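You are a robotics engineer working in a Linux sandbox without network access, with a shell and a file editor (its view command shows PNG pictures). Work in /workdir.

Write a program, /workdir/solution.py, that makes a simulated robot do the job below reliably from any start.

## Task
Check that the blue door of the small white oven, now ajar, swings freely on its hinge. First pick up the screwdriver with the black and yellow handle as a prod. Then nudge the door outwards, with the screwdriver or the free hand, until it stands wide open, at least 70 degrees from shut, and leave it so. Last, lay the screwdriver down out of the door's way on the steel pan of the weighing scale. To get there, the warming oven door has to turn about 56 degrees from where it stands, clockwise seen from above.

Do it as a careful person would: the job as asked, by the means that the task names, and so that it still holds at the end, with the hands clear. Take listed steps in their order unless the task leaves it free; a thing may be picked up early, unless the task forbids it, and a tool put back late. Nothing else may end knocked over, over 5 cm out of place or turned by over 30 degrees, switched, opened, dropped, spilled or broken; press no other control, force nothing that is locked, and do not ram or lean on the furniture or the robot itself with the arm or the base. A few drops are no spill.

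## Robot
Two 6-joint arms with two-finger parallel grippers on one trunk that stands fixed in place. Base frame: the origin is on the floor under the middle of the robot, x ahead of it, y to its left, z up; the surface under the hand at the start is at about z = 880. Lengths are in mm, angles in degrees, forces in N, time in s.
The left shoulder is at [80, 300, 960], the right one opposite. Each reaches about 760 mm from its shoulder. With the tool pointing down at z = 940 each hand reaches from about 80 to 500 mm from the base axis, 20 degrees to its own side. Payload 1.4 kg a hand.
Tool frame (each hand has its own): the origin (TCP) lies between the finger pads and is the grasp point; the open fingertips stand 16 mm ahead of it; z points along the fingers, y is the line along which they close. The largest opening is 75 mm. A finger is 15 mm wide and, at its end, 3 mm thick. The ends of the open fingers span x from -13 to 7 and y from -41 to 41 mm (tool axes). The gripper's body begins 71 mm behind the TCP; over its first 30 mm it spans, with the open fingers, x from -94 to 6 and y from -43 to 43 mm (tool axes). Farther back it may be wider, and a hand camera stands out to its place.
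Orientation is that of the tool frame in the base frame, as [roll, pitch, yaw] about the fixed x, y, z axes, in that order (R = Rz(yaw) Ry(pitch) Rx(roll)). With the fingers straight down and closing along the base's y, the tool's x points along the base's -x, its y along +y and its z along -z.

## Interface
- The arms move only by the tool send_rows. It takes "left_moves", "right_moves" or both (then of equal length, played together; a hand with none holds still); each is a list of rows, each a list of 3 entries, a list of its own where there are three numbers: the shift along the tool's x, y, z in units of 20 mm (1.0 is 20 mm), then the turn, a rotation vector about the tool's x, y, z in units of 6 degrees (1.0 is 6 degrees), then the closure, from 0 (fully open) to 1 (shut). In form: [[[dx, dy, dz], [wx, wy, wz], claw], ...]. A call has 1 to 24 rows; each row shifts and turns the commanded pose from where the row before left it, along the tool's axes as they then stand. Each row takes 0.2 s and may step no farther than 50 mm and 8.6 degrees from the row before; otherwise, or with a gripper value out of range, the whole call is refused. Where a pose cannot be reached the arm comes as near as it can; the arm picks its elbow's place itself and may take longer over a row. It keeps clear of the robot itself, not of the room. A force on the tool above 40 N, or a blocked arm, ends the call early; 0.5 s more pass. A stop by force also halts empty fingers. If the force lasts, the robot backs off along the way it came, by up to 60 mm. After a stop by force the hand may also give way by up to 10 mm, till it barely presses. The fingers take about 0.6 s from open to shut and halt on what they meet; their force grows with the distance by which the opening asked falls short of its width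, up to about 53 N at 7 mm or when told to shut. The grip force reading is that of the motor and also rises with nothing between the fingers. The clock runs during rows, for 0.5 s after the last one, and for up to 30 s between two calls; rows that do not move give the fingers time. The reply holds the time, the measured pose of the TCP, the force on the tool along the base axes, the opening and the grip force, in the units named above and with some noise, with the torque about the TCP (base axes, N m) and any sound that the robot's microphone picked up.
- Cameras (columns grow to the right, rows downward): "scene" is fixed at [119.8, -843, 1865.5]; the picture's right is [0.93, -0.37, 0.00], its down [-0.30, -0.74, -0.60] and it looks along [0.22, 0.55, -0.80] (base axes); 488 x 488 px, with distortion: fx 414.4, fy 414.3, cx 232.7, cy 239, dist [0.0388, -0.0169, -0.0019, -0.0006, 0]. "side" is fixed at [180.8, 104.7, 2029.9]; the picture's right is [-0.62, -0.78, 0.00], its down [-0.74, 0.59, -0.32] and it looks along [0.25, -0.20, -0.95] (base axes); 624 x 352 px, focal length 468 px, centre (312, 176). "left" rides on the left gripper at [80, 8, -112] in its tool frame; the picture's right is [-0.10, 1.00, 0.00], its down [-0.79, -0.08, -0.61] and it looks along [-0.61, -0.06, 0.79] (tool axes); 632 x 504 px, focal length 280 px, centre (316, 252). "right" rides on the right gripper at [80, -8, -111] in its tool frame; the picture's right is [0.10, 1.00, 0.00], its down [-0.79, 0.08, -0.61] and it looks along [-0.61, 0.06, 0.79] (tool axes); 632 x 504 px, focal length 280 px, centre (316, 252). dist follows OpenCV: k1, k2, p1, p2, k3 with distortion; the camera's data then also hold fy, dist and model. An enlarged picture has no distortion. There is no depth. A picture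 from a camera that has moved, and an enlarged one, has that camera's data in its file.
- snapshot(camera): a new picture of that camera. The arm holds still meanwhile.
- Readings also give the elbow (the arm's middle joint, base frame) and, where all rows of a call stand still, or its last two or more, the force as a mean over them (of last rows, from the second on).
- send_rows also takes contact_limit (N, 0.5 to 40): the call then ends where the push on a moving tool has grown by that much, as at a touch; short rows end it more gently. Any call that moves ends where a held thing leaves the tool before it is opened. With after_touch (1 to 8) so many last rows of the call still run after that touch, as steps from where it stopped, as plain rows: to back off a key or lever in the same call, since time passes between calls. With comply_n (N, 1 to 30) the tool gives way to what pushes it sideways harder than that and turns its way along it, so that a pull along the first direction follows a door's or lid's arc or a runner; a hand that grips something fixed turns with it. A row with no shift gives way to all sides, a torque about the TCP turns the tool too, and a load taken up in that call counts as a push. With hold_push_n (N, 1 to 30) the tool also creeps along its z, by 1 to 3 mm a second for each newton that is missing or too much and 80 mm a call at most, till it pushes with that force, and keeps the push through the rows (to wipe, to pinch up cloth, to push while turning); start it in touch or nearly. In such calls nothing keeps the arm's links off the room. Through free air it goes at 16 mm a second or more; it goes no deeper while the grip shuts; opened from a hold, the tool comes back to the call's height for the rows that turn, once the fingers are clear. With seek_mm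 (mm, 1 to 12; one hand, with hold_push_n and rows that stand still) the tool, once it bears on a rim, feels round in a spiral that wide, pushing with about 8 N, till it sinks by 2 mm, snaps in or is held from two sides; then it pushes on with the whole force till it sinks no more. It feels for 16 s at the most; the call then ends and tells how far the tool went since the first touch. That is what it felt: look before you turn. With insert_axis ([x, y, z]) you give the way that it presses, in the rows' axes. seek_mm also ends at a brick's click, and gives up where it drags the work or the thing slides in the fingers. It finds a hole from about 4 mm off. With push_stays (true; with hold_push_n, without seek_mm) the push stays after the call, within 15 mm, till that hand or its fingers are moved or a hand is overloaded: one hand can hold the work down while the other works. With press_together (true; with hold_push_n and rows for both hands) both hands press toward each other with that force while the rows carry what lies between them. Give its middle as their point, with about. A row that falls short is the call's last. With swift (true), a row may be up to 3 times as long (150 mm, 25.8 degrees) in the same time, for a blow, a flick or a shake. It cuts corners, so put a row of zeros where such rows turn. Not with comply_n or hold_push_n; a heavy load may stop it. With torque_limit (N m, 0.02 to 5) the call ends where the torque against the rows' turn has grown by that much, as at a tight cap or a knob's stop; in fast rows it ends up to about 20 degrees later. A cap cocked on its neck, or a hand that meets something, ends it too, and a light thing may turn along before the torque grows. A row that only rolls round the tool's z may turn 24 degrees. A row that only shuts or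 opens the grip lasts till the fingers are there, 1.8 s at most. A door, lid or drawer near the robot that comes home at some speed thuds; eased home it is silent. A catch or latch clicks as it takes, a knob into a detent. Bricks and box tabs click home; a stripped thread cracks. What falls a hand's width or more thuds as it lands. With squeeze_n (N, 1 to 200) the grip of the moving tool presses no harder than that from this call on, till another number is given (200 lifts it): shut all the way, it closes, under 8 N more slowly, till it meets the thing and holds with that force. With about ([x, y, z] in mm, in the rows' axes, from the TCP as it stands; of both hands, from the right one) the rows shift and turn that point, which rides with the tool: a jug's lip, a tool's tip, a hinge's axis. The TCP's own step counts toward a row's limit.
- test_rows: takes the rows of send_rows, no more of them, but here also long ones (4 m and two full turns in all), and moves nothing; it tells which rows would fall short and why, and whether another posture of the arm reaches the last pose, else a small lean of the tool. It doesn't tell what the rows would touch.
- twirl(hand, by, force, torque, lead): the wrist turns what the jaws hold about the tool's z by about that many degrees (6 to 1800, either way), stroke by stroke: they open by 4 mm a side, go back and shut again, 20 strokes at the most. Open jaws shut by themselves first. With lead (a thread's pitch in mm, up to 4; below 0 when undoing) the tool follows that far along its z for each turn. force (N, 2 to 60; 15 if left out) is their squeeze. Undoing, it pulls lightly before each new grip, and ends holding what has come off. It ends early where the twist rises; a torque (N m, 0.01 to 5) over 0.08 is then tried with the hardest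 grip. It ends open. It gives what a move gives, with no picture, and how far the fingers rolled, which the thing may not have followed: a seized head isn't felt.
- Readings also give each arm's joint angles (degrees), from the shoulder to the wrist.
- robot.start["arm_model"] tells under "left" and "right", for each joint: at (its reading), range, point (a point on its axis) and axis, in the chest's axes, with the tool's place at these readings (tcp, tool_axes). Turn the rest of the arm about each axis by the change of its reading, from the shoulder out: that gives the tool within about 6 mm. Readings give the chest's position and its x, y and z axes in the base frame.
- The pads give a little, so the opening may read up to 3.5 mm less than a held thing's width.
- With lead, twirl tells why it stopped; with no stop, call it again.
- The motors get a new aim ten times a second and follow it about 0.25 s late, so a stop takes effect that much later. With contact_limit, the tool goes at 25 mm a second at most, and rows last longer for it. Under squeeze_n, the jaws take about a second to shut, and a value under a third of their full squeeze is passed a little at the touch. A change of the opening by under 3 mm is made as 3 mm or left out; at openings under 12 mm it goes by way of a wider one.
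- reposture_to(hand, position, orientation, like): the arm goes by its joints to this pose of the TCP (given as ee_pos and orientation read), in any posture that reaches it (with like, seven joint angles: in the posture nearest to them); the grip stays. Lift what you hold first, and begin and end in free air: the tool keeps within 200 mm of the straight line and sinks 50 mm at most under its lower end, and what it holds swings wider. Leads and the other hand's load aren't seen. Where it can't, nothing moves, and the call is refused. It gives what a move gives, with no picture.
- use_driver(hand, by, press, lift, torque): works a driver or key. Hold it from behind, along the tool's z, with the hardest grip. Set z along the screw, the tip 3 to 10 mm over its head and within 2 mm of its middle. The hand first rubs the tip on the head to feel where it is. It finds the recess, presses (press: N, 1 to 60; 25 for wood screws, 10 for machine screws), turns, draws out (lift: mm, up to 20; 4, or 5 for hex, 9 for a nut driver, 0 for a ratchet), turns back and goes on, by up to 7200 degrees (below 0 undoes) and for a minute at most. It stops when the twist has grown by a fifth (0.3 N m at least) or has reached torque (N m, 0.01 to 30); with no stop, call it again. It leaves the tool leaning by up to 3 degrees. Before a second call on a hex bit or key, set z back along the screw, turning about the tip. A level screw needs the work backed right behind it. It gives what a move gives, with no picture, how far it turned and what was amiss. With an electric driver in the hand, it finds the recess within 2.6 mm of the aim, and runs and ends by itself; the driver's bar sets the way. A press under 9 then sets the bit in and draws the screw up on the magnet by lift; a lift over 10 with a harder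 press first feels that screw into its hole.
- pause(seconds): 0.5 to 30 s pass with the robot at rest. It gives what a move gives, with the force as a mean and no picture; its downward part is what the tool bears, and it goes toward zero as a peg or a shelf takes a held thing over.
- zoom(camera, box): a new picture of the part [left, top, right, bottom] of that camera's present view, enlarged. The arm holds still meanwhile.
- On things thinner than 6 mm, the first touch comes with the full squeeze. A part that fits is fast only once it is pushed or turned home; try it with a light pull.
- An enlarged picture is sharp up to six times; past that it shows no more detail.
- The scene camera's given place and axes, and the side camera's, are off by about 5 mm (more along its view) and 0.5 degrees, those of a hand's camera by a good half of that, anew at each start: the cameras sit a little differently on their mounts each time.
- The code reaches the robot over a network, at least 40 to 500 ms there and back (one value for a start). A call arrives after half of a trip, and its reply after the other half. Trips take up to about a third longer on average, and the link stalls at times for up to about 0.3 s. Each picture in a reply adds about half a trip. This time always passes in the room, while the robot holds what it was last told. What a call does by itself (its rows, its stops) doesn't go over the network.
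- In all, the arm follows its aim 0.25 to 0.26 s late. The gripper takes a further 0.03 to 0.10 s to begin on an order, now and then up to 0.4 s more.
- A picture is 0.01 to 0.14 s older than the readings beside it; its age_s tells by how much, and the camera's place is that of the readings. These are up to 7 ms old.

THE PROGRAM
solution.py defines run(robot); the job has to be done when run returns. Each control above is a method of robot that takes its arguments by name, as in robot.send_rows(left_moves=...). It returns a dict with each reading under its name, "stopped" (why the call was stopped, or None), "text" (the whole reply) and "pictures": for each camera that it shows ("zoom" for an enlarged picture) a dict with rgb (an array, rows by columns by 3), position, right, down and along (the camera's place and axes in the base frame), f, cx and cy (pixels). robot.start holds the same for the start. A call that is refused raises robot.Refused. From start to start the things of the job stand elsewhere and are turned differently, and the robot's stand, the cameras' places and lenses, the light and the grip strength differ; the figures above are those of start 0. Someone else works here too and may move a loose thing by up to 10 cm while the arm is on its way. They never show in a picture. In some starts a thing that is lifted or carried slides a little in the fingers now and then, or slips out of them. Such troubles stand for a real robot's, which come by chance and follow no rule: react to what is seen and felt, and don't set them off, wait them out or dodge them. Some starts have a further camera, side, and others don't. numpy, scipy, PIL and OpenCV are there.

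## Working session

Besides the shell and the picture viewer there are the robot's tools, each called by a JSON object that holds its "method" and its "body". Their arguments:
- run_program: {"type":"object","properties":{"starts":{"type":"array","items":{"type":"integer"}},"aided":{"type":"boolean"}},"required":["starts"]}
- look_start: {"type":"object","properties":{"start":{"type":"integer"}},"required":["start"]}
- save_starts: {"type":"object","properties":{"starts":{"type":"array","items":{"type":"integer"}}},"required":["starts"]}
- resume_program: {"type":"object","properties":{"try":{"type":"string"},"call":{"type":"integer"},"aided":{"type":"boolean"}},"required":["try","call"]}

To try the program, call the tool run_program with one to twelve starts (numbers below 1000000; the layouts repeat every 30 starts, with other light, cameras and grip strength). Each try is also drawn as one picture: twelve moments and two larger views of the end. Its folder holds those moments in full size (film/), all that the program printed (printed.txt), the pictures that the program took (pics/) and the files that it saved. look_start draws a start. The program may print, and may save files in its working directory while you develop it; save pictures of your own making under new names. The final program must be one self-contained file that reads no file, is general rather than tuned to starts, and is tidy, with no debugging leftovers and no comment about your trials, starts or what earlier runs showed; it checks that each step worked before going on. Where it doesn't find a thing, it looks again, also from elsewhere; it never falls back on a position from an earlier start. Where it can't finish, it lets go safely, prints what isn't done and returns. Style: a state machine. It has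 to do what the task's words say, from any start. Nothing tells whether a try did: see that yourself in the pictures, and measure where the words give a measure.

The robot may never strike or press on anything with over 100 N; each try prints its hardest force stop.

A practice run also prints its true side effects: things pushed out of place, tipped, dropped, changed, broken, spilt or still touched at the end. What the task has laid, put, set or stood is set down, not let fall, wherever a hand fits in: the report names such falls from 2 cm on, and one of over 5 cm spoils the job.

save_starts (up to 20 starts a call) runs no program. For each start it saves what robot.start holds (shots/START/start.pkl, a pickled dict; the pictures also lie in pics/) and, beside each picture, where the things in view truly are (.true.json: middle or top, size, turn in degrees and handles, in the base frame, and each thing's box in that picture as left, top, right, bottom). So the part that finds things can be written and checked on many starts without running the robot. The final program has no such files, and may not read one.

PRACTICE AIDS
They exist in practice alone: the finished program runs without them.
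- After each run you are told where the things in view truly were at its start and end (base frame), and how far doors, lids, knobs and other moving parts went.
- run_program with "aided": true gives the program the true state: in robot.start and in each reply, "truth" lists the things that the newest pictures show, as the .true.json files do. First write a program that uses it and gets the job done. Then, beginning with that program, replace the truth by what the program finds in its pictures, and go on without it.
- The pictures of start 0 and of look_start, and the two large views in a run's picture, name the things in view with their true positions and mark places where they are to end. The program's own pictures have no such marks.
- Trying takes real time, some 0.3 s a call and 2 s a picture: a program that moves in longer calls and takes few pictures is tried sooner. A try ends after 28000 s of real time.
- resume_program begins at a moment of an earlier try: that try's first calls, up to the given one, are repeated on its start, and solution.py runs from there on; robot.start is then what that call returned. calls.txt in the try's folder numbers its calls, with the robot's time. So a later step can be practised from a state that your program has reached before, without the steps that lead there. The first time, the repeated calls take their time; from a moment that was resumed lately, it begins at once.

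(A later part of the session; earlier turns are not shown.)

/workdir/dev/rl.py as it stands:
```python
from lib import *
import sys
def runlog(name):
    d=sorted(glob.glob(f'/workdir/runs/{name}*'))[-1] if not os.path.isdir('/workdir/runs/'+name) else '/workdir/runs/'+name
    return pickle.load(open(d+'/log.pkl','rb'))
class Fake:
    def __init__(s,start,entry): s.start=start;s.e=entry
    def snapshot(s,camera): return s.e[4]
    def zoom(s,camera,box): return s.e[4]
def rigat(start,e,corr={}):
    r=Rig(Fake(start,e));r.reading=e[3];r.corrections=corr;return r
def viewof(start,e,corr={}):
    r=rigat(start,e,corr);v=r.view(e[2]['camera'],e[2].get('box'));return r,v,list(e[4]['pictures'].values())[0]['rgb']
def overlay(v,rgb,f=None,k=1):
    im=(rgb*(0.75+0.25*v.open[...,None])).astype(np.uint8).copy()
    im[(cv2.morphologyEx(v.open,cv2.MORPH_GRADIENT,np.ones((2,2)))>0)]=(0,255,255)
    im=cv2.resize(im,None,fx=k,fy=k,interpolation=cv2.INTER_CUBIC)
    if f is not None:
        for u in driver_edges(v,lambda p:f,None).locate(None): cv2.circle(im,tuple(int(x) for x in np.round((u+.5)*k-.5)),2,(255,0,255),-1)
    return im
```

```bash
cd /workdir/dev; cat build.py; wc -l src/*.py; cat src/f_planning.py
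```

```text
import sys,glob,re
src=''.join(open(f).read() for f in sorted(glob.glob('/workdir/dev/src/*.py')))
if len(sys.argv)>1 and sys.argv[1]=='final':
    src=''.join(l for l in src.splitlines(True) if not l.rstrip().endswith('# DEBUG'))
else:
    src+='\nFLAGS = %r\n'%(sys.argv[1:],)+open('/workdir/dev/debug_tail.py').read()
open('/workdir/solution.py','w').write(src);compile(src,'s','exec');print(len(src.splitlines()),'lines')
  158 src/a_geometry.py
  114 src/b_arm.py
   94 src/c_things.py
  146 src/d_views.py
  313 src/e_finders.py
  365 src/f_planning.py
  117 src/g_rig.py
  378 src/h_job.py
 1685 total
# ------------------------------------------------------------------------------------- planning

SAFE_GAP, LEAST_GAP = 35.0, 6.0
JOINT_WEIGHTS = np.array([1.0, 1.0, 0.7, 0.6, 0.6, 0.4])
HOVER, LIFT, RELEASE = 65.0, 48.0, 24.0
HANDLE_PLACES, OTHER_PLACES = (-24, -14, -5, 4, 14, 40), (-34, 70, 90, 110, 130)
EASY_JOB, HARDEST_PROD = 12.0, 30.0

Grip = namedtuple("Grip", "opening load")
Pick = namedtuple("Pick", "cost arm opening grip hover")
Spots = namedtuple("Spots", "poses costs")
EMPTY = Grip(FULL_OPENING, None)


class Room:
    """What one arm and its load have to keep clear of. What has not been seen yet counts as taken."""

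    def __init__(self, oven, angle, scale, rods):
        self.oven, self.angle, self.scale = oven, angle, scale
        self.shapes = {"plate": PLATE, "mast": Rod(MAST[0, :3], MAST[-1, :3], MAST[0, 3])}
        self.shapes.update((f"rod {i}", rod) for i, rod in enumerate(rods))
        clutter = (BENCH_Z - 200, BENCH_Z + 130)
        if oven is None:
            self.shapes["unseen"] = Box(BASE, (-2000, 2000), (-2000, 2000), (0, clutter[1] - 30))
            return
        self.shapes.update(oven_boxes(oven, angle), **oven_fittings(oven, angle), **bench_boxes(oven))
        if scale is None:
            self.shapes["unseen"] = Box(oven, (520, 2000), (-320, 430), (clutter[0], PAN_Z))
        else:
            self.shapes.update(scale_boxes(scale), keys=scale_keys(scale),
                               behind=Box(scale, (-120, 900), (150, 600), clutter),
                               beside=Box(scale, (200, 900), (-270, 600), clutter))

    def gaps(self, arm, q, grip, touching=(), angle=None):
        """The free space round each sphere of the arm and its load.

        The fingers' ends and the load may come up to the shapes named in touching. The door may be
        given another angle for each posture.
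        """
        links = arm.links(q)
        parts = arm.parts(links, grip.opening)
        if grip.load is not None:
            parts["load"] = (links[-1] @ grip.load).outward(DRIVER_SPHERES[:, :3]), DRIVER_SPHERES[:, 3]
        centres, radii = join(parts)
        names = np.repeat(list(parts), [len(part[1]) for part in parts.values()])
        shapes = dict(self.shapes)
        if angle is not None:
            shapes.update(oven_boxes(self.oven, angle), **oven_fittings(self.oven, angle))
        gaps = np.full(centres.shape[:-1], np.inf)
        for name, shape in shapes.items():
            exempt = np.isin(names, ("fingers", "load")) * (name in touching)
            gaps = np.minimum(gaps, shape.distance(centres) + 1e3 * exempt)
        for rod, first in zip(arm.rods(links), ("wrist", "camera", "load")):
            if first in parts:
                beyond = np.argmax(names == first)
                gaps[..., beyond:] = np.minimum(gaps[..., beyond:], rod.distance(centres[..., beyond:, :]))
        return gaps - radii

    def faults(self, arm, q, grip, touching=(), angle=None):
        """What is wrong with each posture, as a list of numbers that are zero where all is well."""
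        gaps = self.gaps(arm, q, grip, touching, angle)
        crowded = excess(SAFE_GAP - gaps) / SAFE_GAP + excess(12.0 - gaps) / 4.0
        strained = excess(12.0 - arm.leeway(q)) / 16.0 + excess(5.0 - arm.leeway(q))
        return np.concatenate([crowded, strained], -1)

    def drop_faults(self, arm, q, grip):
        """A load is carried low and over the free part of the bench."""
        _, y, z = np.moveaxis(self.oven.inward((arm.tool(q) @ grip.load).origin), -1, 0)
        return excess(np.stack([(BENCH_FRONT + 60.0 - y) / 50.0, (y + 40.0) / 150.0, (z - PAN_Z - 20.0) / 120.0], -1))


def path_cost(path, faults, stiffness):
    return squares(faults(path)).sum(-1) + stiffness * squares(np.diff(path, axis=-2) * JOINT_WEIGHTS).sum(-1)


def resample(path, places):
    """The postures at these places along a path, where its own postures are at 0, 1, 2 and so on."""
    return np.column_stack([np.interp(places, np.arange(len(path)), joint) for joint in path.T])


def subdivide(path, times):
    return resample(path, np.linspace(0, len(path) - 1, times * (len(path) - 1) + 1))


def evenly_spaced(path):
    length = np.r_[0.0, np.cumsum(norm(np.diff(path, axis=0) * JOINT_WEIGHTS) + 1e-9)]
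    return resample(path, np.interp(np.linspace(0.0, length[-1], len(path)), length, range(len(path))))


def refine(path, faults, stiffness, taut):
    """Bends a path in joint space until it is short and has few faults.

    A taut path keeps its ends and its even spacing, so that it cannot step over an obstacle.
    """
    count = len(path)
    steps = np.kron(np.diff(np.eye(count), axis=0), np.diag(JOINT_WEIGHTS))
    spring = stiffness * steps.T @ steps
    free = slice(6, -6) if taut else slice(None)
    cost, damping = path_cost(path, faults, stiffness), 0.003
    for _ in range(30):
        values = faults(path + np.vstack([np.zeros(6), 0.05 * np.eye(6)])[:, None])
        slopes = np.moveaxis(values[1:] - values[0], 0, 1) / 0.05
        gradient = (spring @ path.ravel() + apply(slopes, values[0]).ravel())[free]
        if taut:
            slopes = np.dstack([slopes, 3.0 * unit(np.gradient(path, axis=0) * JOINT_WEIGHTS ** 2)])
        curvature = (spring + block_diag(*(slopes @ np.swapaxes(slopes, 1, 2))))[free, free]
        dampings = damping * np.array([0.2, 1.0, 5.0, 25.0, 125.0])
        trials = np.tile(path.ravel(), (len(dampings), 1))
        trials[:, free] -= [np.linalg.solve(curvature + d * np.eye(len(gradient)), gradient) for d in dampings]
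        trials = np.array([evenly_spaced(trial) if taut else trial for trial in trials.reshape(-1, count, 6)])
        costs = path_cost(trials, faults, stiffness)
        best = np.argmin(costs)
        gain, damping = cost - costs[best], dampings[best]
        if gain > 0:
            path, cost = trials[best], costs[best]
        if gain < 0.002 * cost and (best < len(dampings) - 1 or damping > 10.0):
            break
    return path, cost


def plan_escape(room, arm, start, grip):
    """Short moves that free a crowded arm without bringing any part of it closer to anything."""
    moves = RANDOM.normal(size=(400, 6)) * 8.0 * (RANDOM.random((400, 6)) < 0.4)
    path = [start]
    while len(path) < 5 and room.gaps(arm, path[-1], grip).min() < LEAST_GAP:
        q = path[-1] + moves[:, None] * np.array([0.0, 0.15, 0.4, 0.7, 1.0])[:, None]
        gaps = room.gaps(arm, q, grip)
        harmless = (gaps > np.minimum(gaps[:, :1], 12.0) - 0.5).all((1, 2))
        costs = squares(room.faults(arm, q[:, -1], grip)) + squares(moves / 30.0)
        path.append(q[np.argmin(np.where(harmless, costs, np.inf)), -1])


def plan_transit(room, arm, start, goal, grip):
    """Paths in joint space through free air, best first."""
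    def faults(q):
        found = room.faults(arm, q, grip)
        return found if grip.load is None else np.concatenate([found, room.drop_faults(arm, q, grip)], -1)

    escape = plan_escape(room, arm, start, grip)
    start = escape[-1]
    count = int(np.clip(norm((goal - start) * JOINT_WEIGHTS) / 4.0, 10, 36))
    phase = np.linspace(0.0, np.pi, count)[:, None]
    detours = RANDOM.normal(size=(2, 150, 1, 6)) * np.linspace(0.0, 25.0, 150)[:, None, None] / JOINT_WEIGHTS
    seeds = np.linspace(start, goal, count) + np.sin(phase) * detours[0] + 0.4 * np.sin(2 * phase) * detours[1]
    seeds = np.array([evenly_spaced(seed) for seed in seeds])
    stiffness = count / 1500.0
    order = np.argsort(path_cost(seeds, faults, stiffness))
    ends = np.array([start, goal])
    least_gap = np.minimum(LEAST_GAP, room.gaps(arm, ends, grip).min(0) - 3.0)
    least_leeway = np.minimum(2.0, arm.leeway(ends).min(0) - 0.5)
    for batch in np.split(order[:18], 3):
        for path, _ in sorted((refine(seeds[i], faults, stiffness, True) for i in batch), key=lambda result: result[1]):
            dense = subdivide(path, 5)
            if (room.gaps(arm, dense, grip) > least_gap).all() and (arm.leeway(dense) > least_leeway).all():
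                yield np.vstack([escape, path[1:]])


def tip_at_door(room, arm, q, grip):
    """Where the blade is: the door angle at which it touches, its distance from the hinge, its height and its way."""
    driver = room.oven.inverse() @ arm.tool(q) @ grip.load
    tip = driver.origin + TIP * driver.axes[..., 0]
    radius = norm(tip[..., :2])
    angle = np.degrees(np.arcsin(DOOR_HALF_THICKNESS / np.maximum(radius, 50.0))) - bearing(tip)
    return angle, radius, tip[..., 2], apply(turn(2, angle), driver.axes[..., 0])


def plan_prod(room, arm, grip):
    """A path on which the blade comes up to the door's inner face and pushes it open, with its cost."""
    angles = np.linspace(room.angle - 9.0, DOOR_AIM, 9)

    def faults(q, wanted=angles):
        angle, radius, height, way = tip_at_door(room, arm, q, grip)
        astray = [(angle - wanted) / 1.5, excess(np.abs(radius - 245.0) - 45.0) / 4.0, (radius - 270.0) / 150.0,
                  excess(BENCH_Z + 65.0 - height) / 4.0, excess(height - BENCH_Z - 250.0) / 4.0,
                  excess(0.8 + way[..., 1]) * 2.0 + excess(0.45 + way[..., 1]) * 10.0]
        crowded = room.faults(arm, q, grip, ("door", "handle"), np.maximum(angle, room.angle))
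        return np.concatenate([np.stack(astray, -1), crowded, room.drop_faults(arm, q, grip)], -1)

    heading, dip, roll = grid(range(150, 241, 22), (-25, 0, 25), range(0, 360, 15)).T
    axes = (room.oven.axes @ turn(2, heading) @ turn(1, dip) @ turn(0, roll))[:, None]
    tips = door_frame(room.oven, angles).outward([[270.0, DOOR_HALF_THICKNESS, BENCH_Z + 110.0]])[:, 0]
    seeds = arm.solve(Frame(tips - TIP * axes[..., 0], axes) @ grip.load.inverse())
    seeds = seeds[np.argsort(squares(excess(-arm.leeway(seeds))).sum(-1), kind="stable")[:150]]
    seeds = np.clip(seeds, arm.low + 5.0, arm.high - 5.0)
    order = np.argsort(path_cost(seeds[:, ::4], lambda q: faults(q, angles[::4]), 0.0005))
    path, cost = min((refine(seeds[i], faults, 0.002, False) for i in order[:2]), key=lambda result: result[1])
    dense = subdivide(path, 3)
    angle, radius, _, _ = tip_at_door(room, arm, dense, grip)
    clear = room.gaps(arm, dense, grip, ("door", "handle"), np.maximum(angle, room.angle)).min() > LEAST_GAP
    opens = angle[0] < room.angle - 4.0 and angle[-1] > DOOR_REQUIRED + 7.0 and radius.max() < DOOR_WIDTH - 25.0
    return (path, cost) if clear and opens and cost < HARDEST_PROD and arm.leeway(dense).min() > 2.0 else (None, np.inf)


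def approach_costs(room, arm, low, high, grip):
    """Costs of the straight ways between the tool poses low and high; infinite where there is none."""
    q = np.stack([arm.solve(low.moved(share * (high.origin - low.origin))) for share in (0.0, 0.4, 1.0)], 1)
    costs = np.full(len(q), np.inf)
    touching = ("bench",) if (low.origin[:, 2] < PAN_Z - 10.0).any() else ("bench", "scale", "pan")
    able = np.flatnonzero(arm.leeway(q).min((1, 2)) > 4.0)
    clear = able[room.gaps(arm, q[able], grip, touching).min((1, 2), initial=np.inf) > 2.0]
    costs[clear] = squares(room.faults(arm, q[clear], grip, touching)).mean(-1)
    return costs


def grasp_poses(side, pitch, roll, twist, place, opening):
    """Tool poses in the frame of the lying screwdriver, with the fingertips just above what it lies on.

    The hand leans by pitch towards the butt and by roll to the side; side says which way round it
    is, and twist how far it is turned from square. Also returns how far the fingers reach down
    past the screwdriver's axis.
    """
    leaning = turn(2, twist) @ turn(0, roll)
    axes = leaning @ turn(1, 180.0 - pitch) @ turn(2, side)
    tips = Frame(np.zeros(3), axes).outward(grid((-13, 7), (-opening / 2 - 3, opening / 2 + 3), (16,)))
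    raised = (2.0 - REST_HEIGHT - tips[..., 2].min(-1)) / np.cos(np.radians(roll))
    bite = -dot(tips, leaning[..., None, :, 2]).min(-1) - raised
    return Frame(np.stack([place, 0 * place, 0 * place], -1) + raised[..., None] * leaning[..., 2], axes), bite


def retreat(tool):
    """The way back from a grasp: half along the fingers and half upwards."""
    return unit(UP - tool.axes[..., 2])


def backed_off(tool, distance):
    return tool.moved(distance * retreat(tool))


def sight_costs(arm, grasps, opening):
    """What it costs that the hand's camera would see the handle end-on, behind the fingers or not at all."""
    seen = (backed_off(grasps, HOVER / 2) @ arm.lens).inward(grid((0, 45), [0], [0]))
    down = seen[..., 1] / np.maximum(seen[..., 2], 1.0)
    lost = excess(-0.7 - down) + excess(down + 0.15) * (opening < 45.0)
    steepness = np.degrees(np.arccos(np.abs(unit((grasps @ arm.lens).origin)[..., 0])))
    return 4.0 * lost.sum(-1) + (excess(28.0 - steepness) / 10.0) ** 2 + excess(9.0 - steepness) * 10.0


def list_picks(room, arm, driver, tried, places, twists):
    """Ways to take the screwdriver at one of these places along it: the best for each side and pitch.

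    Grasps like those that have been tried in vain cost more.
    """
    picks = {}
    for place, spare in grid(places, (30.0, 16.0)):
        width = driver_width(place)
        choices = grid((0, 180), range(-50, 51, 10), (0, -7, 7, -14, 14, -21, 21, -30, 30), twists, [place])
        grasps, bite = grasp_poses(*choices.T, width + spare)
        choices, grasps, bite = (part[bite > 4.0] for part in (choices, grasps, bite))
        tools = driver @ grasps
        hovers = backed_off(tools, HOVER)
        costs = approach_costs(room, arm, tools, hovers, Grip(width + spare, None))
        costs += sight_costs(arm, grasps, width + spare)
        costs += ((13.5 - bite) / 4.5) ** 2 + (choices[:, 1] / 50.0) ** 2 + (choices[:, 3] / 8.0) ** 2
        costs += min(((place + 5.0) / 18.0) ** 2, 6.0) + (30.0 - spare) / 14.0
        for change in (load @ grasps for load in tried):
            costs += 2.0 / (1.0 + squares(change.origin / 20.0) + squares(spin_of(change.axes) / 15.0))
        for i in np.flatnonzero(np.isfinite(costs)):
            kind = tuple(choices[i, :2])
            if kind not in picks or costs[i] < picks[kind].cost:
                picks[kind] = Pick(costs[i], arm, width + spare, Grip(width, grasps[i].inverse()), hovers[i])
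    return sorted(picks.values(), key=lambda pick: pick.cost)


def plan_laying(room, arm, grip, spots, now=None):
    """The best way to lay the screwdriver at one of these spots, rolled as need be: the tool's pose and the cost."""
    tools = spots.poses[:, None] @ Frame(np.zeros(3), turn(0, np.arange(-45.0, 46.0, 15.0))) @ grip.load.inverse()
    q = arm.solve(tools)
    costs = spots.costs[:, None] + (tools.axes[..., 2, 1] / 0.35) ** 2
    if now is not None:
        costs += squares((q - now) * JOINT_WEIGHTS / 100.0)
    able = arm.leeway(q).min(-1) > 4.0
    tools, costs = tools[able], costs[able]
    best, least = None, np.inf
    for batch in np.array_split(np.argsort(costs), len(costs) // 100 + 1):
        if not len(batch) or costs[batch[0]] > least - 0.3:
            break
        low = tools[batch]
        total = (costs[batch] + approach_costs(room, arm, low, low.moved(LIFT * UP), grip)
                 + approach_costs(room, arm, low, backed_off(low, LIFT), Grip(grip.opening + RELEASE, None)))
        if total.min() < least:
            best, least = low[np.argmin(total)], total.min()
    return best, least


def on_pan(scale):
    """Spots where the screwdriver lies well inside the pan; those near its middle cost the least."""
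    x, y, yaw = grid(range(-90, 91, 30), range(-90, 91, 30), range(0, 360, 15)).T
    lying = Frame.level(x, y, yaw, PAN_Z + REST_HEIGHT)
    inside = (np.abs(lying.outward([[BUTT, 0, 0], [TIP, 0, 0]])[..., :2]).max(-1) < (112.0, 125.0)).all(-1)
    middle = lying.outward([[30.0, 0, 0]])[:, 0, :2]
    return Spots(scale @ lying[inside], squares(middle[inside] / 45.0))


def finishing_cost(room, arm, grip, with_prod):
    """What the rest of the job costs with this grip."""
    cost = plan_laying(room, arm, grip, on_pan(room.scale))[1]
    return cost + plan_prod(room, arm, grip)[1] if with_prod and np.isfinite(cost) else cost


def in_the_open(room, arm, with_prod):
    """Spots on the free bench, each with what it costs this arm to take the screwdriver there and finish the job."""
    x, y, yaw = grid(range(360, 601, 40), range(-190, -99, 30), range(0, 360, 15)).T
    lying = Frame.level(x, y, yaw, BENCH_Z + REST_HEIGHT)
    inside = lying.outward([[BUTT, 0, 0], [TIP, 0, 0]])[..., 1].min(-1) > BENCH_FRONT + 30.0
    lying = room.oven @ lying[inside]
    costs = 25.0 + norm(lying.origin - arm.foot) / 50.0
    width = driver_width(0.0)
    grasps, _ = grasp_poses(*grid((0, 180), (-20, 0, 15, 30), [0], [0], [-5]).T, width + 30.0)
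    for grasp in grasps:
        tools = lying @ grasp
        taking = approach_costs(room, arm, tools, backed_off(tools, HOVER), Grip(width + 30.0, None))
        costs = np.minimum(costs, 2.0 * taking + finishing_cost(room, arm, Grip(width, grasp.inverse()), with_prod))
    return Spots(lying, costs + excess(-160.0 - y[inside]) / 30.0)


def choose_pick(room, arm, driver, tried, with_prod):
    """The grasp on the handle that is best for all that is left to do, and what all that costs."""
    best, least = None, np.inf
    for pick in list_picks(room, arm, driver, tried, HANDLE_PLACES, [0]):
        if pick.cost + 1.0 > least:
            break
        cost = pick.cost + finishing_cost(room, arm, pick.grip, with_prod)
        if cost < least:
            best, least = pick, cost
    return best, least


def choose_relay(rooms, driver, tried, spots):
    """The best grasp, by either hand and anywhere on the screwdriver, to lay it at one of the spots, and the cost."""
    picks = [pick for arm, room in rooms.items()
             for pick in list_picks(room, arm, driver, tried, HANDLE_PLACES + OTHER_PLACES, (0, -12, 12, -24, 24))]
    best, least = None, np.inf
    for pick in sorted(picks, key=lambda pick: pick.cost):
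        if pick.cost + spots.costs.min() > least:
            break
        cost = pick.cost + plan_laying(rooms[pick.arm], pick.arm, pick.grip, spots)[1]
        if cost < least:
            best, least = pick, cost
    return best, least


def raised_postures(bearings):
    """Postures with the hand high and close in, its camera looking out and down."""
    return np.array([[angle, 0.0, 85.0, 80.0, 90.0, 0.0] for angle in bearings])


def standby_posture(room, arm, now, eye):
    """A raised posture that keeps the arm off the bench, off the door's sweep and out of the camera's way."""
    postures = raised_postures(np.arange(-90.0, 91.0, 10.0))
    costs = squares(room.faults(arm, postures, EMPTY)) + squares((postures - now)[:, :1] / 120.0)
    if room.oven is None:
        return postures[np.argmin(costs + squares((postures[:, :1] - 60.0 * arm.side) / 20.0))]
    centres, radii = join(arm.parts(arm.links(postures), FULL_OPENING))
    costs += squares(excess(radii + 60.0 - work_space(room.oven).distance(centres)) / 200.0)
    for point in room.oven.outward(grid(range(50, 951, 100), (-220, -120, -20), [PAN_Z])):
        costs += 0.3 * (Rod(eye, point, 10.0).distance(centres) < radii).any(-1)
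    return postures[np.argmin(costs)]


def work_space(oven):
    """Where the door swings and the working hand goes."""
    return Box(oven, (-100, 950), (-380, 430), (0, 2000))
```

```bash
cd /workdir/dev; cat t_prodfail.py; cat t_plan2.py
```

```text
from rl import *
import time
start,log=runlog('028_start324');loads=pickle.load(open('/workdir/runs/028_start324/loads.pkl','rb'))
class Fk:
    def __init__(s): s.start=start
    def snapshot(s,camera): return start
rig=Rig(Fk());views=[rig.view(c) for c in rig.fixed_cameras];o,a,cor=find_oven(views)
for v,c in zip(views,cor): v.frame=c@v.frame
S=find_scale(views,o,a);arm=rig.arms[0]
for i,pri,res in loads[2:6]:
    r=rigat(start,log[i]);other=r.arms[1];room=Room(o,a,S,other.rods(other.links(r.joints(other))))
    for name,l in (('prior',pri),('fit',res)):
        f=Frame(*l);p,c=plan_prod(room,arm,Grip(32.,f));print(i,name,f.origin,f.axes[:,0]*10,round(c,1))
from t_plan import *
def desc(pk):
    g=pk.grip.load.inverse();side='A' if g.axes[0,0]<0 else 'B'
    return '%s %s pitch %3.0f roll %3.0f twist %3.0f x %3.0f op %2.0f pick %.1f'%(pk.arm.name[0],side,np.degrees(np.arcsin(g.axes[0,2])),np.degrees(np.arcsin(abs(g.axes[2,1]))),np.degrees(np.arcsin(abs(g.axes[0,1]))),g.origin[0],pk.opening,pk.cost)
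def decide(s,d,F,S,D,angle=30.,prod=True):
    R=Arm('right',d);L=Arm('left',d)
    ql=L.joints_in(d);qr=R.joints_in(d);eye=np.array(d['pictures']['scene']['position'])
    if s%30==5: ql=standby_posture(Room(F,30.,S,R.rods(R.links(qr))),L,ql,eye)
    room=Room(F,angle,S,L.rods(L.links(ql)));t0=time.time();rooms={R:room,L:Room(F,angle,S,R.rods(R.links(qr)))}
    pk,c=choose_pick(room,R,D,[],prod);rel='';c2=None
    if c>EASY_JOB:
        sp=in_the_open(Room(F,angle,S,[]),R,prod);p2,c2=choose_relay(rooms,D,[],sp);rel='(relay %.1f)'%c2
        if c2+4<c:
            pk=p2;t,_=plan_laying(rooms[pk.arm],pk.arm,pk.grip,sp);ly=t@pk.grip.load
            D2=driver_frame(*ly.origin,bearing(ly.axes[:,0]));p3,c3=choose_pick(room,R,D2,[],prod)
            rel='RELAY %.1f -> %s %.0f then %.1f'%(c2,F.inward(ly.origin)[:2].round(),wrap(bearing(ly.axes[:,0])-bearing(F.axes[:,0])),c3)
    if pk is None: return 'NONE'
    t1=time.time();A=pk.arm
    p=next(plan_transit(rooms[A],A,qr if A is R else ql,A.solve(pk.hover),Grip(pk.opening,None)),None);t2=time.time()
    return ' '.join([desc(pk),'all %.1f'%c,'gap %.0f'%rooms[A].gaps(A,A.solve(D@pk.grip.load.inverse()),Grip(pk.opening,None),('bench',)).min(),'' if p is not None else 'NO TRANSIT','%.1fs %.1fs'%(t1-t0,t2-t1),rel])
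if __name__=='__main__':
  for s in ([int(x) for x in sys.argv[1:]] or range(30)):
    print(s,decide(s,*world(s)),flush=True)
```

```bash
cd /workdir/dev; cat src/g_rig.py src/h_job.py; cat rl.py | head -40
```

```text
# --------------------------------------------------------------------------- driving the robot

ROWS_PER_CALL = 22
BRISK, STEADY, GENTLE = 38.0, 26.0, 10.0  # mm a row
TOUCH_N, SETTLE_N, DOOR_PUSH_N = 2.0, 6.0, 20.0


class Setback(Exception):
    """A step has not gone as planned."""


class Rig:
    """The robot's controls and its latest readings."""

    def __init__(self, robot):
        self.robot, self.reading = robot, robot.start
        self.arms = [Arm(name, robot.start) for name in ("right", "left")]
        self.fixed_cameras = [name for name in ("scene", "side") if name in robot.start["pictures"]]
        self.corrections = {}
        self.closure = {arm: 0.0 for arm in self.arms}

    def other(self, arm):
        return self.arms[1 - self.arms.index(arm)]

    def joints(self, arm):
        return arm.joints_in(self.reading)

    def tool(self, arm):
        return arm.tool_in(self.reading)

    def opening(self, arm):
        return float(self.reading[arm.name + "_grip_width"])

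    def view(self, camera, box=None):
        """A new picture, or an enlarged part of one, with the places marked where the robot is in the way."""
        if box is None:
            picture = self.robot.snapshot(camera=camera)["pictures"][camera]
        else:
            picture = self.robot.zoom(camera=camera, box=[int(side) for side in box])["pictures"]["zoom"]
        view = View(picture, self.corrections.get(camera, BASE))
        view.cover(MAST[:, :3], MAST[:, 3])
        for arm in self.arms:
            parts = arm.parts(arm.links(arm.solve(self.tool(arm))), self.opening(arm))
            if camera == arm.name:
                centres, radii = join({name: parts[name] for name in ("hand", "fingers")})
                view.cover(centres, radii + 1.5)
            else:
                parts["column"] = arm.foot + np.outer((-80, -40, 0, 50), UP), np.full(4, 46.0)
                centres, radii = join(parts)
                view.cover(centres, radii + 6.0)
        return view

    def rows(self, arm, tools):
        steps = tools[:-1].inverse() @ tools[1:]
        return [[(shift / 20.0).tolist(), (rotation / 6.0).tolist(), self.closure[arm]]
                for shift, rotation in zip(steps.origin, spin_of(steps.axes))]

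    def send(self, arm, rows, **options):
        """Plays the rows; returns why they were stopped, or None."""
        self.reading = self.robot.send_rows(**{arm.name + "_moves": rows}, **options)
        return self.reading["stopped"]

    def can_follow(self, arm, path):
        tools = arm.tool(resample(path, np.linspace(0, len(path) - 1, 25)))
        return "would fall short" not in self.robot.test_rows(**{arm.name + "_moves": self.rows(arm, tools)})["text"]

    def follow(self, arm, path, pace, **options):
        """Moves through the postures of a path, easing in and out; returns why it was stopped, or None.

        Each call's rows are reckoned from the measured pose, which takes out the joints' sag.
        """
        while True:
            path = subdivide(np.vstack([self.joints(arm), path]), 8)
            tools = arm.tool(path)
            steps = tools[:-1].inverse() @ tools[1:]
            lengths = np.maximum(norm(steps.origin), 5.0 * norm(spin_of(steps.axes)))
            effort = np.r_[0.0, np.cumsum(lengths / pace + 1e-9)]
            calls = np.ceil(1.2 * effort[-1] / ROWS_PER_CALL)
            time = np.linspace(0.0, 1.0, int(np.ceil(1.2 * effort[-1] / calls)) + 1)
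            places = np.interp(effort[-1] / calls * (time - 0.03 * np.sin(2 * np.pi * time)), effort, range(len(path)))
            tools = arm.tool(resample(path, places))
            tools.origin[0], tools.axes[0] = self.tool(arm).origin, self.tool(arm).axes
            stopped = self.send(arm, self.rows(arm, tools), **options)
            if stopped:
                return stopped
            miss = tools[-1].inverse() @ self.tool(arm)
            print("  miss", self.tool(arm).origin - tools.origin[-1], spin_of(miss.axes), "F", self.reading[arm.name + "_ft_force"], "w", self.opening(arm), "t", self.reading["t"])  # DEBUG
            if norm(miss.origin) > 45.0 or norm(spin_of(miss.axes)) > 10.0:
                return "the hand did not arrive"
            if calls == 1:
                return None
            path = path[int(places[-1]) + 1:][::-8][::-1]

    def straight(self, arm, goal, pace):
        """Moves the tool to a pose on a straight line, in two goes if friction holds it back; returns any trouble."""
        share = np.linspace(0.0, 1.0, 6)[1:, None]
        for _ in range(2):
            now = self.tool(arm)
            turns = spin(share * spin_of(goal.axes @ now.axes.T))
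            path = arm.solve(Frame(now.origin + share * (goal.origin - now.origin), turns @ now.axes))
            trouble = self.follow(arm, np.clip(path, arm.low, arm.high), pace)
            if trouble or norm(self.tool(arm).origin - goal.origin) < 4.0:
                break
        return trouble

    def stay(self, arm, count, **options):
        return self.send(arm, [[[0.0, 0.0, 0.0], [0.0, 0.0, 0.0], self.closure[arm]]] * count, **options)

    def touch(self, arm, way, force):
        """Lets the tool creep along this way, for some 60 mm at most, until it bears on something."""
        return self.stay(arm, 18, hold_push_n=force, insert_axis=(way @ self.tool(arm).axes).tolist())

    def set_opening(self, arm, opening):
        self.closure[arm] = float(np.clip(1.0 - opening / FULL_OPENING, 0.0, 1.0))
        self.stay(arm, 2)


# --------------------------------------------------------------------------------------- the job

DOOR_ENOUGH = DOOR_REQUIRED + 7.0
MOST_STATES, MOST_SETBACKS, MOST_PUSHES = 150, 12, 6


def check(trouble):
    if trouble:
        raise Setback(trouble)


class Job:
    """The state machine: each state is a method that does one step, checks it and returns the next state."""

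    def __init__(self, robot):
        self.rig = Rig(robot)
        self.troubles = (Setback, robot.Refused)
        self.eye = np.asarray(robot.start["pictures"]["scene"]["position"], float)
        self.oven = self.scale = self.driver = None
        self.angle = DOOR_AJAR
        self.arm = self.rig.arms[0]
        self.pick = self.grip = self.stroke = None
        self.relaying = self.laid = False
        self.tried = []
        self.searches = self.setbacks = self.relays = self.pushes = 0

    def run(self):
        state, steps = self.survey, 0
        while state:
            steps += 1
            state = self.enter(state if steps < MOST_STATES or state == self.report else self.give_up)

    def enter(self, state):
        """Does one state's step and returns the next state."""
        print("State:", state.__name__)
        try:
            return state()
        except self.troubles as trouble:
            print("Setback:", trouble)
            self.setbacks += 1
            return self.recover if self.setbacks <= MOST_SETBACKS else self.give_up

    # ---- what is known

    def room(self, arm, round_driver=False):
        other = self.rig.other(arm)
        rods = other.rods(other.links(self.rig.joints(other)))
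        if round_driver and self.driver and not self.grip:
            rods.append(Rod(*self.driver.outward([[-35, 0, 0], [TIP - 15, 0, 0]]), 15.0))
        return Room(self.oven, self.angle, self.scale, rods)

    def blocks(self):
        return list(oven_boxes(self.oven, self.angle).values())

    def supports(self):
        """What the screwdriver may lie on."""
        bench = Box(self.oven, (-20, 950), (BENCH_FRONT, 200), (0, BENCH_Z))
        return [bench, *scale_boxes(self.scale).values()] if self.scale else [bench]

    def finisher(self):
        """The arm that is nearer to the scale does the job."""
        place = self.scale.origin if self.scale else self.oven.outward([[600, 0, 0]])[0] if self.oven else self.eye
        return min(self.rig.arms, key=lambda arm: norm(arm.foot[:2] - place[:2]))

    def free_spots(self):
        """Where the screwdriver may be laid on the bench, to be taken up again by the finishing arm."""
        return in_the_open(Room(self.oven, self.angle, self.scale, []), self.finisher(), self.door_needs_push())

    def holding(self):
        return self.grip is not None and self.rig.opening(self.arm) > 0.5 * self.grip.opening

    def door_is_open(self):
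        return self.pushes > 0 and self.angle >= (DOOR_ENOUGH if self.pushes < 3 else DOOR_REQUIRED + 2.0)

    def door_needs_push(self):
        return not self.door_is_open() and self.pushes < MOST_PUSHES

    def lies_on_pan(self):
        if not (self.laid and self.driver and self.scale):
            return False
        ends = self.scale.inward(self.driver.outward([[BUTT, 0, 0], [TIP, 0, 0]]))
        return np.abs(ends[:, :2]).max() < 142.0 and self.driver.origin[2] > PAN_Z + 5.0

    # ---- looking

    def look_at_room(self, cameras):
        """Brings the oven, the door's angle and the scale up to date; returns the pictures."""
        views = [self.rig.view(camera) for camera in cameras]
        fixed = cameras == self.rig.fixed_cameras
        if self.oven is None:
            found = find_oven(views)
            if found is None:
                return views
            self.oven, self.angle, corrections = found
            for camera, view, correction in zip(cameras, views, corrections if fixed else ()):
                self.rig.corrections[camera] = correction
                view.frame = correction @ view.frame
        elif fixed:
            angle = find_door_angle(views, self.oven)
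            print("  door", angle, self.angle)  # DEBUG
            self.angle = self.angle if angle is None else angle
        if fixed or self.scale is None:
            scale = find_scale(views, self.oven, self.angle)
            print("  scale", scale and (scale.origin, bearing(scale.axes[:, 0])))  # DEBUG
            self.scale = scale or self.scale
        return views

    def look_for_driver(self, views):
        """The screwdriver as the fixed cameras show it, in enlarged pictures if need be."""
        def best(pictures):
            found = [find_driver(view, self.supports(), self.blocks(), (2.0, 1.5)) for view in pictures]
            print("  found", [f and (f[0].origin, round(f[1], 1)) for f in found])  # DEBUG
            return max(filter(None, found), key=lambda item: item[1], default=(None,))[0]

        def enlarged():
            for camera, view in zip(self.rig.fixed_cameras, views):
                for x in (300, 700):
                    corners = view.pixels(self.oven.outward(grid((x - 300, x + 300), (-290, 170), [BENCH_Z])))
                    low, high = np.clip([corners.min(0), corners.max(0)], 0, view.size)
                    if (high - low).min() > 30:
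                        yield self.rig.view(camera, [*low, *high])

        return best(views) or best(enlarged())

    def look_from_hand(self):
        found = find_driver(self.rig.view(self.arm.name), self.supports(), self.blocks(), (10.0, 4.0), self.driver)
        print("  hand found", found and (found[0].origin, round(found[1], 1)))  # DEBUG
        return found and found[0]

    def check_load(self):
        """Makes sure that the screwdriver is still in the hand; returns how far its blade has shifted."""
        check(not self.holding() and "the screwdriver has left the hand")
        before = self.grip.load
        load = find_load(self.rig.view(self.arm.name), self.rig.tool(self.arm), before) or before
        self.grip = Grip(self.rig.opening(self.arm), load)
        return norm(load.outward([[TIP, 0, 0]]) - before.outward([[TIP, 0, 0]]))[0]

    # ---- moving

    def travel(self, arm, goal):
        """Takes an arm through free air to a posture."""
        grip = self.grip if self.grip and arm is self.arm else Grip(self.rig.opening(arm), None)
        for path in plan_transit(self.room(arm, round_driver=True), arm, self.rig.joints(arm), goal, grip):
            if self.rig.can_follow(arm, path):
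                return check(self.rig.follow(arm, path[1:], STEADY if grip.load else BRISK))
        raise Setback(f"there is no free way for the {arm.name} arm")

    def stand_by(self, arm):
        now = self.rig.joints(arm)
        posture = standby_posture(self.room(arm), arm, now, self.eye)
        if np.abs(posture - now).max() > 8.0:
            self.travel(arm, posture)

    def carry_over(self, spots):
        """Carries the screwdriver to just above the best of these spots, and returns the pose it is to lie in."""
        tool, _ = plan_laying(self.room(self.arm), self.arm, self.grip, spots, self.rig.joints(self.arm))
        if tool is None:
            return None
        self.travel(self.arm, self.arm.solve(tool.moved(LIFT * UP)))
        return tool @ self.grip.load

    def set_down(self, lying):
        """Lowers the screwdriver till it has settled on what is under it, and lets go."""
        arm, rig = self.arm, self.rig
        self.check_load()
        tool = lying @ self.grip.load.inverse()
        check(rig.straight(arm, tool.moved(25.0 * UP), GENTLE))
        check(rig.touch(arm, -UP, SETTLE_N))
        print("  touch", rig.tool(arm).origin - tool.origin, rig.reading[arm.name + "_ft_force"])  # DEBUG
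        check(not self.holding() and "the screwdriver has left the hand")
        check(rig.tool(arm).origin[2] < tool.origin[2] - 32.0 and "there is nothing under the screwdriver")
        self.driver = lying
        self.let_go(rig.opening(arm) + RELEASE)

    def let_go(self, opening):
        self.grip = None
        self.rig.set_opening(self.arm, opening)
        check(self.rig.straight(self.arm, backed_off(self.rig.tool(self.arm), LIFT), STEADY))

    # ---- the states

    def survey(self):
        """Finds everything in the fixed cameras' pictures."""
        views = self.look_at_room(self.rig.fixed_cameras)
        self.driver = self.oven and self.look_for_driver(views)
        return self.assess if self.driver and self.scale else self.search

    def search(self):
        """Takes the arms out of the cameras' way; after that, looks over the bench with a hand's camera."""
        self.searches += 1
        self.arm = self.finisher()
        if self.searches <= 2:
            self.stand_by(self.arm if self.searches == 1 else self.rig.other(self.arm))
            return self.survey
        if self.searches > 7:
            return self.give_up
        if self.oven:
            towards = bearing(self.oven.outward([[170.0 * (self.searches - 2), -120.0, 0.0]])[0] - self.arm.foot)
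        else:
            towards = 30.0 * (self.searches - 5)
        self.travel(self.arm, raised_postures([towards])[0])
        self.look_at_room([self.arm.name])
        self.driver = self.oven and (self.look_from_hand() or self.driver)
        return self.assess if self.driver and self.scale else self.survey

    def assess(self):
        self.searches = 0
        if self.lies_on_pan() and not self.door_needs_push():
            return self.report
        other = self.rig.other(self.finisher())
        centres, radii = join(other.parts(other.links(self.rig.joints(other)), FULL_OPENING))
        if (work_space(self.oven).distance(centres) < radii + 30.0).any():
            self.stand_by(other)
        return self.choose

    def choose(self):
        """Chooses the grasp that serves the rest of the job best, or else any grasp to shift the screwdriver with."""
        x, y, _, yaw, _ = driver_pose(self.driver)
        height, dip = resting(self.supports(), x, y, yaw)
        self.driver = driver_frame(x, y, height, yaw, dip)
        arm = self.finisher()
        self.pick, cost = choose_pick(self.room(arm), arm, self.driver, self.tried, self.door_needs_push())
        self.relaying = False
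        if cost > EASY_JOB:
            rooms = {each: self.room(each) for each in self.rig.arms}
            pick, relay_cost = choose_relay(rooms, self.driver, self.tried, self.free_spots())
            print("  costs", cost, relay_cost)  # DEBUG
            if relay_cost + 4.0 * (self.relays + 1) < cost:
                self.pick, self.relaying = pick, True
        check(self.pick is None and "the screwdriver cannot be reached")
        print("  pick", round(self.pick.cost, 1), self.pick.arm.name, self.pick.opening, self.pick.grip.load.inverse().origin, self.pick.grip.load.axes[0], self.pick.grip.load.axes[2], self.relaying)  # DEBUG
        return self.reach

    def reach(self):
        self.arm = self.pick.arm
        if self.arm is not self.finisher():
            self.stand_by(self.finisher())
        self.rig.set_opening(self.arm, self.pick.opening)
        self.travel(self.arm, self.arm.solve(self.pick.hover))
        return self.aim

    def aim(self):
        """Brings the fingers over the screwdriver by the hand's own camera; chooses anew if it has been moved."""
        handle = [[BUTT, 0, 0], [COLLAR_END, 0, 0]]
        for look, tolerance in enumerate((35.0, 15.0, 15.0)):
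            seen = self.look_from_hand()
            print("  seen", seen and (seen.origin - self.driver.origin, spin_of(seen.axes @ self.driver.axes.T)))  # DEBUG
            moved = not seen or norm(seen.outward(handle) - self.driver.outward(handle)).max() > tolerance
            if moved and look > 0:
                check(self.rig.straight(self.arm, self.pick.hover, STEADY))
            if not seen:
                self.tried.append(self.pick.grip.load)
                raise Setback("the screwdriver is not under the hand")
            self.driver = seen
            if moved:
                return self.choose
            tool = self.driver @ self.pick.grip.load.inverse()
            if self.arm.leeway(self.arm.solve(tool)).min() < 1.0:
                tool = Frame(tool.origin, self.pick.hover.axes)
            if look > 0 and norm(np.cross(tool.origin - self.rig.tool(self.arm).origin, retreat(tool))) < 4.0:
                break
            check(self.rig.straight(self.arm, backed_off(tool, HOVER / 2), GENTLE))
        return self.grasp

    def grasp(self):
        """Lets the fingertips down beside the screwdriver until they touch, shuts them and lifts."""
        arm, rig = self.arm, self.rig
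        width, load = self.pick.grip
        tool = self.driver @ load.inverse()
        self.laid = False
        trouble = rig.touch(arm, -retreat(tool), TOUCH_N)
        print("  touch", rig.tool(arm).origin - tool.origin, rig.reading[arm.name + "_ft_force"])  # DEBUG
        short = dot(rig.tool(arm).origin - tool.origin, retreat(tool))
        leaning = abs(driver_pose(self.driver)[-1]) > 8.0
        if leaning and short < -12.0:
            trouble = rig.straight(arm, tool, GENTLE)
        if not trouble and short < 18.0:
            rig.set_opening(arm, 0.0)
        print("  grip", rig.opening(arm), rig.reading[arm.name + "_grip_force"], rig.tool(arm).origin - tool.origin)  # DEBUG
        if not 0.7 * width - 2.0 < rig.opening(arm) < width + 9.0:
            self.tried.append(load)
            self.let_go(self.pick.opening)
            raise Setback("the fingers have missed the screwdriver")
        self.grip = Grip(rig.opening(arm), load)
        check(rig.straight(arm, backed_off(rig.tool(arm), LIFT), GENTLE))
        return self.check_grip

    def check_grip(self):
        self.check_load()
        return self.relay if self.relaying else self.line_up if self.door_needs_push() else self.lay

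    def relay(self):
        """Lays the screwdriver on the free bench, where it can be taken better."""
        lying = self.carry_over(self.free_spots())
        check(not lying and "there is no place to lay the screwdriver")
        self.set_down(lying)
        self.relays += 1
        return self.withdraw

    def line_up(self):
        """Brings the blade before the door's inner face."""
        self.stroke, _ = plan_prod(self.room(self.arm), self.arm, self.grip)
        if self.stroke is None:
            return self.relay
        print("  prod", round(_, 1), self.stroke[0], self.stroke[-1], np.array(tip_at_door(self.room(self.arm), self.arm, self.stroke[[0, -1]], self.grip)[:3]).T.ravel())  # DEBUG
        self.travel(self.arm, self.stroke[0])
        return self.push if self.check_load() < 30.0 else self.line_up

    def push(self):
        """Pushes the door round, never harder than a free door needs, and draws the blade back."""
        arm, rig = self.arm, self.rig
        room = self.room(arm)
        rig.follow(arm, self.stroke[1:], GENTLE, contact_limit=DOOR_PUSH_N)
        self.pushes += 1
        reached = float(tip_at_door(room, arm, rig.joints(arm), self.grip)[0])
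        self.angle = max(self.angle, reached)
        behind = self.stroke[tip_at_door(room, arm, self.stroke, self.grip)[0] < reached - 4.0]
        check(len(behind) and rig.follow(arm, behind[::-1][:2], STEADY))
        return self.check_door

    def check_door(self):
        self.look_at_room(self.rig.fixed_cameras)
        return self.check_grip

    def lay(self):
        """Lays the screwdriver on the pan, after a last look at where the scale stands."""
        scale = self.scale
        lying = self.carry_over(on_pan(scale))
        if not lying:
            return self.relay
        self.look_at_room(self.rig.fixed_cameras)
        if norm(self.scale.inward(lying.origin) - scale.inward(lying.origin)) > 20.0:
            return self.lay
        self.set_down(lying)
        self.laid = True
        return self.withdraw

    def withdraw(self):
        self.stand_by(self.arm)
        return self.survey

    def recover(self):
        """After a setback: goes on with the screwdriver if it is still held, else begins again with a look."""
        if self.holding():
            return self.check_door
        if self.grip:
            self.grip = self.driver = None
            self.rig.set_opening(self.arm, self.pick.opening)
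        return self.withdraw

    def give_up(self):
        """Puts down what is held and takes the arm away."""
        for state in (self.relay, self.put_back):
            if self.holding():
                self.enter(state)
        if not self.holding():
            self.grip = None
            self.enter(self.withdraw)
        return self.report

    def put_back(self):
        """Lays the screwdriver down where it was taken from."""
        tool = self.driver @ self.grip.load.inverse()
        self.travel(self.arm, self.arm.solve(tool.moved(LIFT * UP)))
        self.set_down(self.driver)
        return self.withdraw

    def report(self):
        door = f"the door stands {self.angle:.0f} degrees from shut" if self.oven else "the oven was not found"
        print("Done:" if self.door_is_open() else "Not done:", door)
        if self.lies_on_pan():
            print("Done: the screwdriver lies on the pan")
        else:
            print("Not done: the screwdriver is", "still in the hand" if self.holding() else "not seen on the pan")


def run(robot):
    Job(robot).run()
from lib import *
import sys
def runlog(name):
    d=sorted(glob.glob(f'/workdir/runs/{name}*'))[-1] if not os.path.isdir('/workdir/runs/'+name) else '/workdir/runs/'+name
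    return pickle.load(open(d+'/log.pkl','rb'))
class Fake:
    def __init__(s,start,entry): s.start=start;s.e=entry
    def snapshot(s,camera): return s.e[4]
    def zoom(s,camera,box): return s.e[4]
def rigat(start,e,corr={}):
    r=Rig(Fake(start,e));r.reading=e[3];r.corrections=corr;return r
def viewof(start,e,corr={}):
    r=rigat(start,e,corr);v=r.view(e[2]['camera'],e[2].get('box'));return r,v,list(e[4]['pictures'].values())[0]['rgb']
def overlay(v,rgb,f=None,k=1):
    im=(rgb*(0.75+0.25*v.open[...,None])).astype(np.uint8).copy()
    im[(cv2.morphologyEx(v.open,cv2.MORPH_GRADIENT,np.ones((2,2)))>0)]=(0,255,255)
    im=cv2.resize(im,None,fx=k,fy=k,interpolation=cv2.INTER_CUBIC)
    if f is not None:
        for u in driver_edges(v,lambda p:f,None).locate(None): cv2.circle(im,tuple(int(x) for x in np.round((u+.5)*k-.5)),2,(255,0,255),-1)
    return im
```

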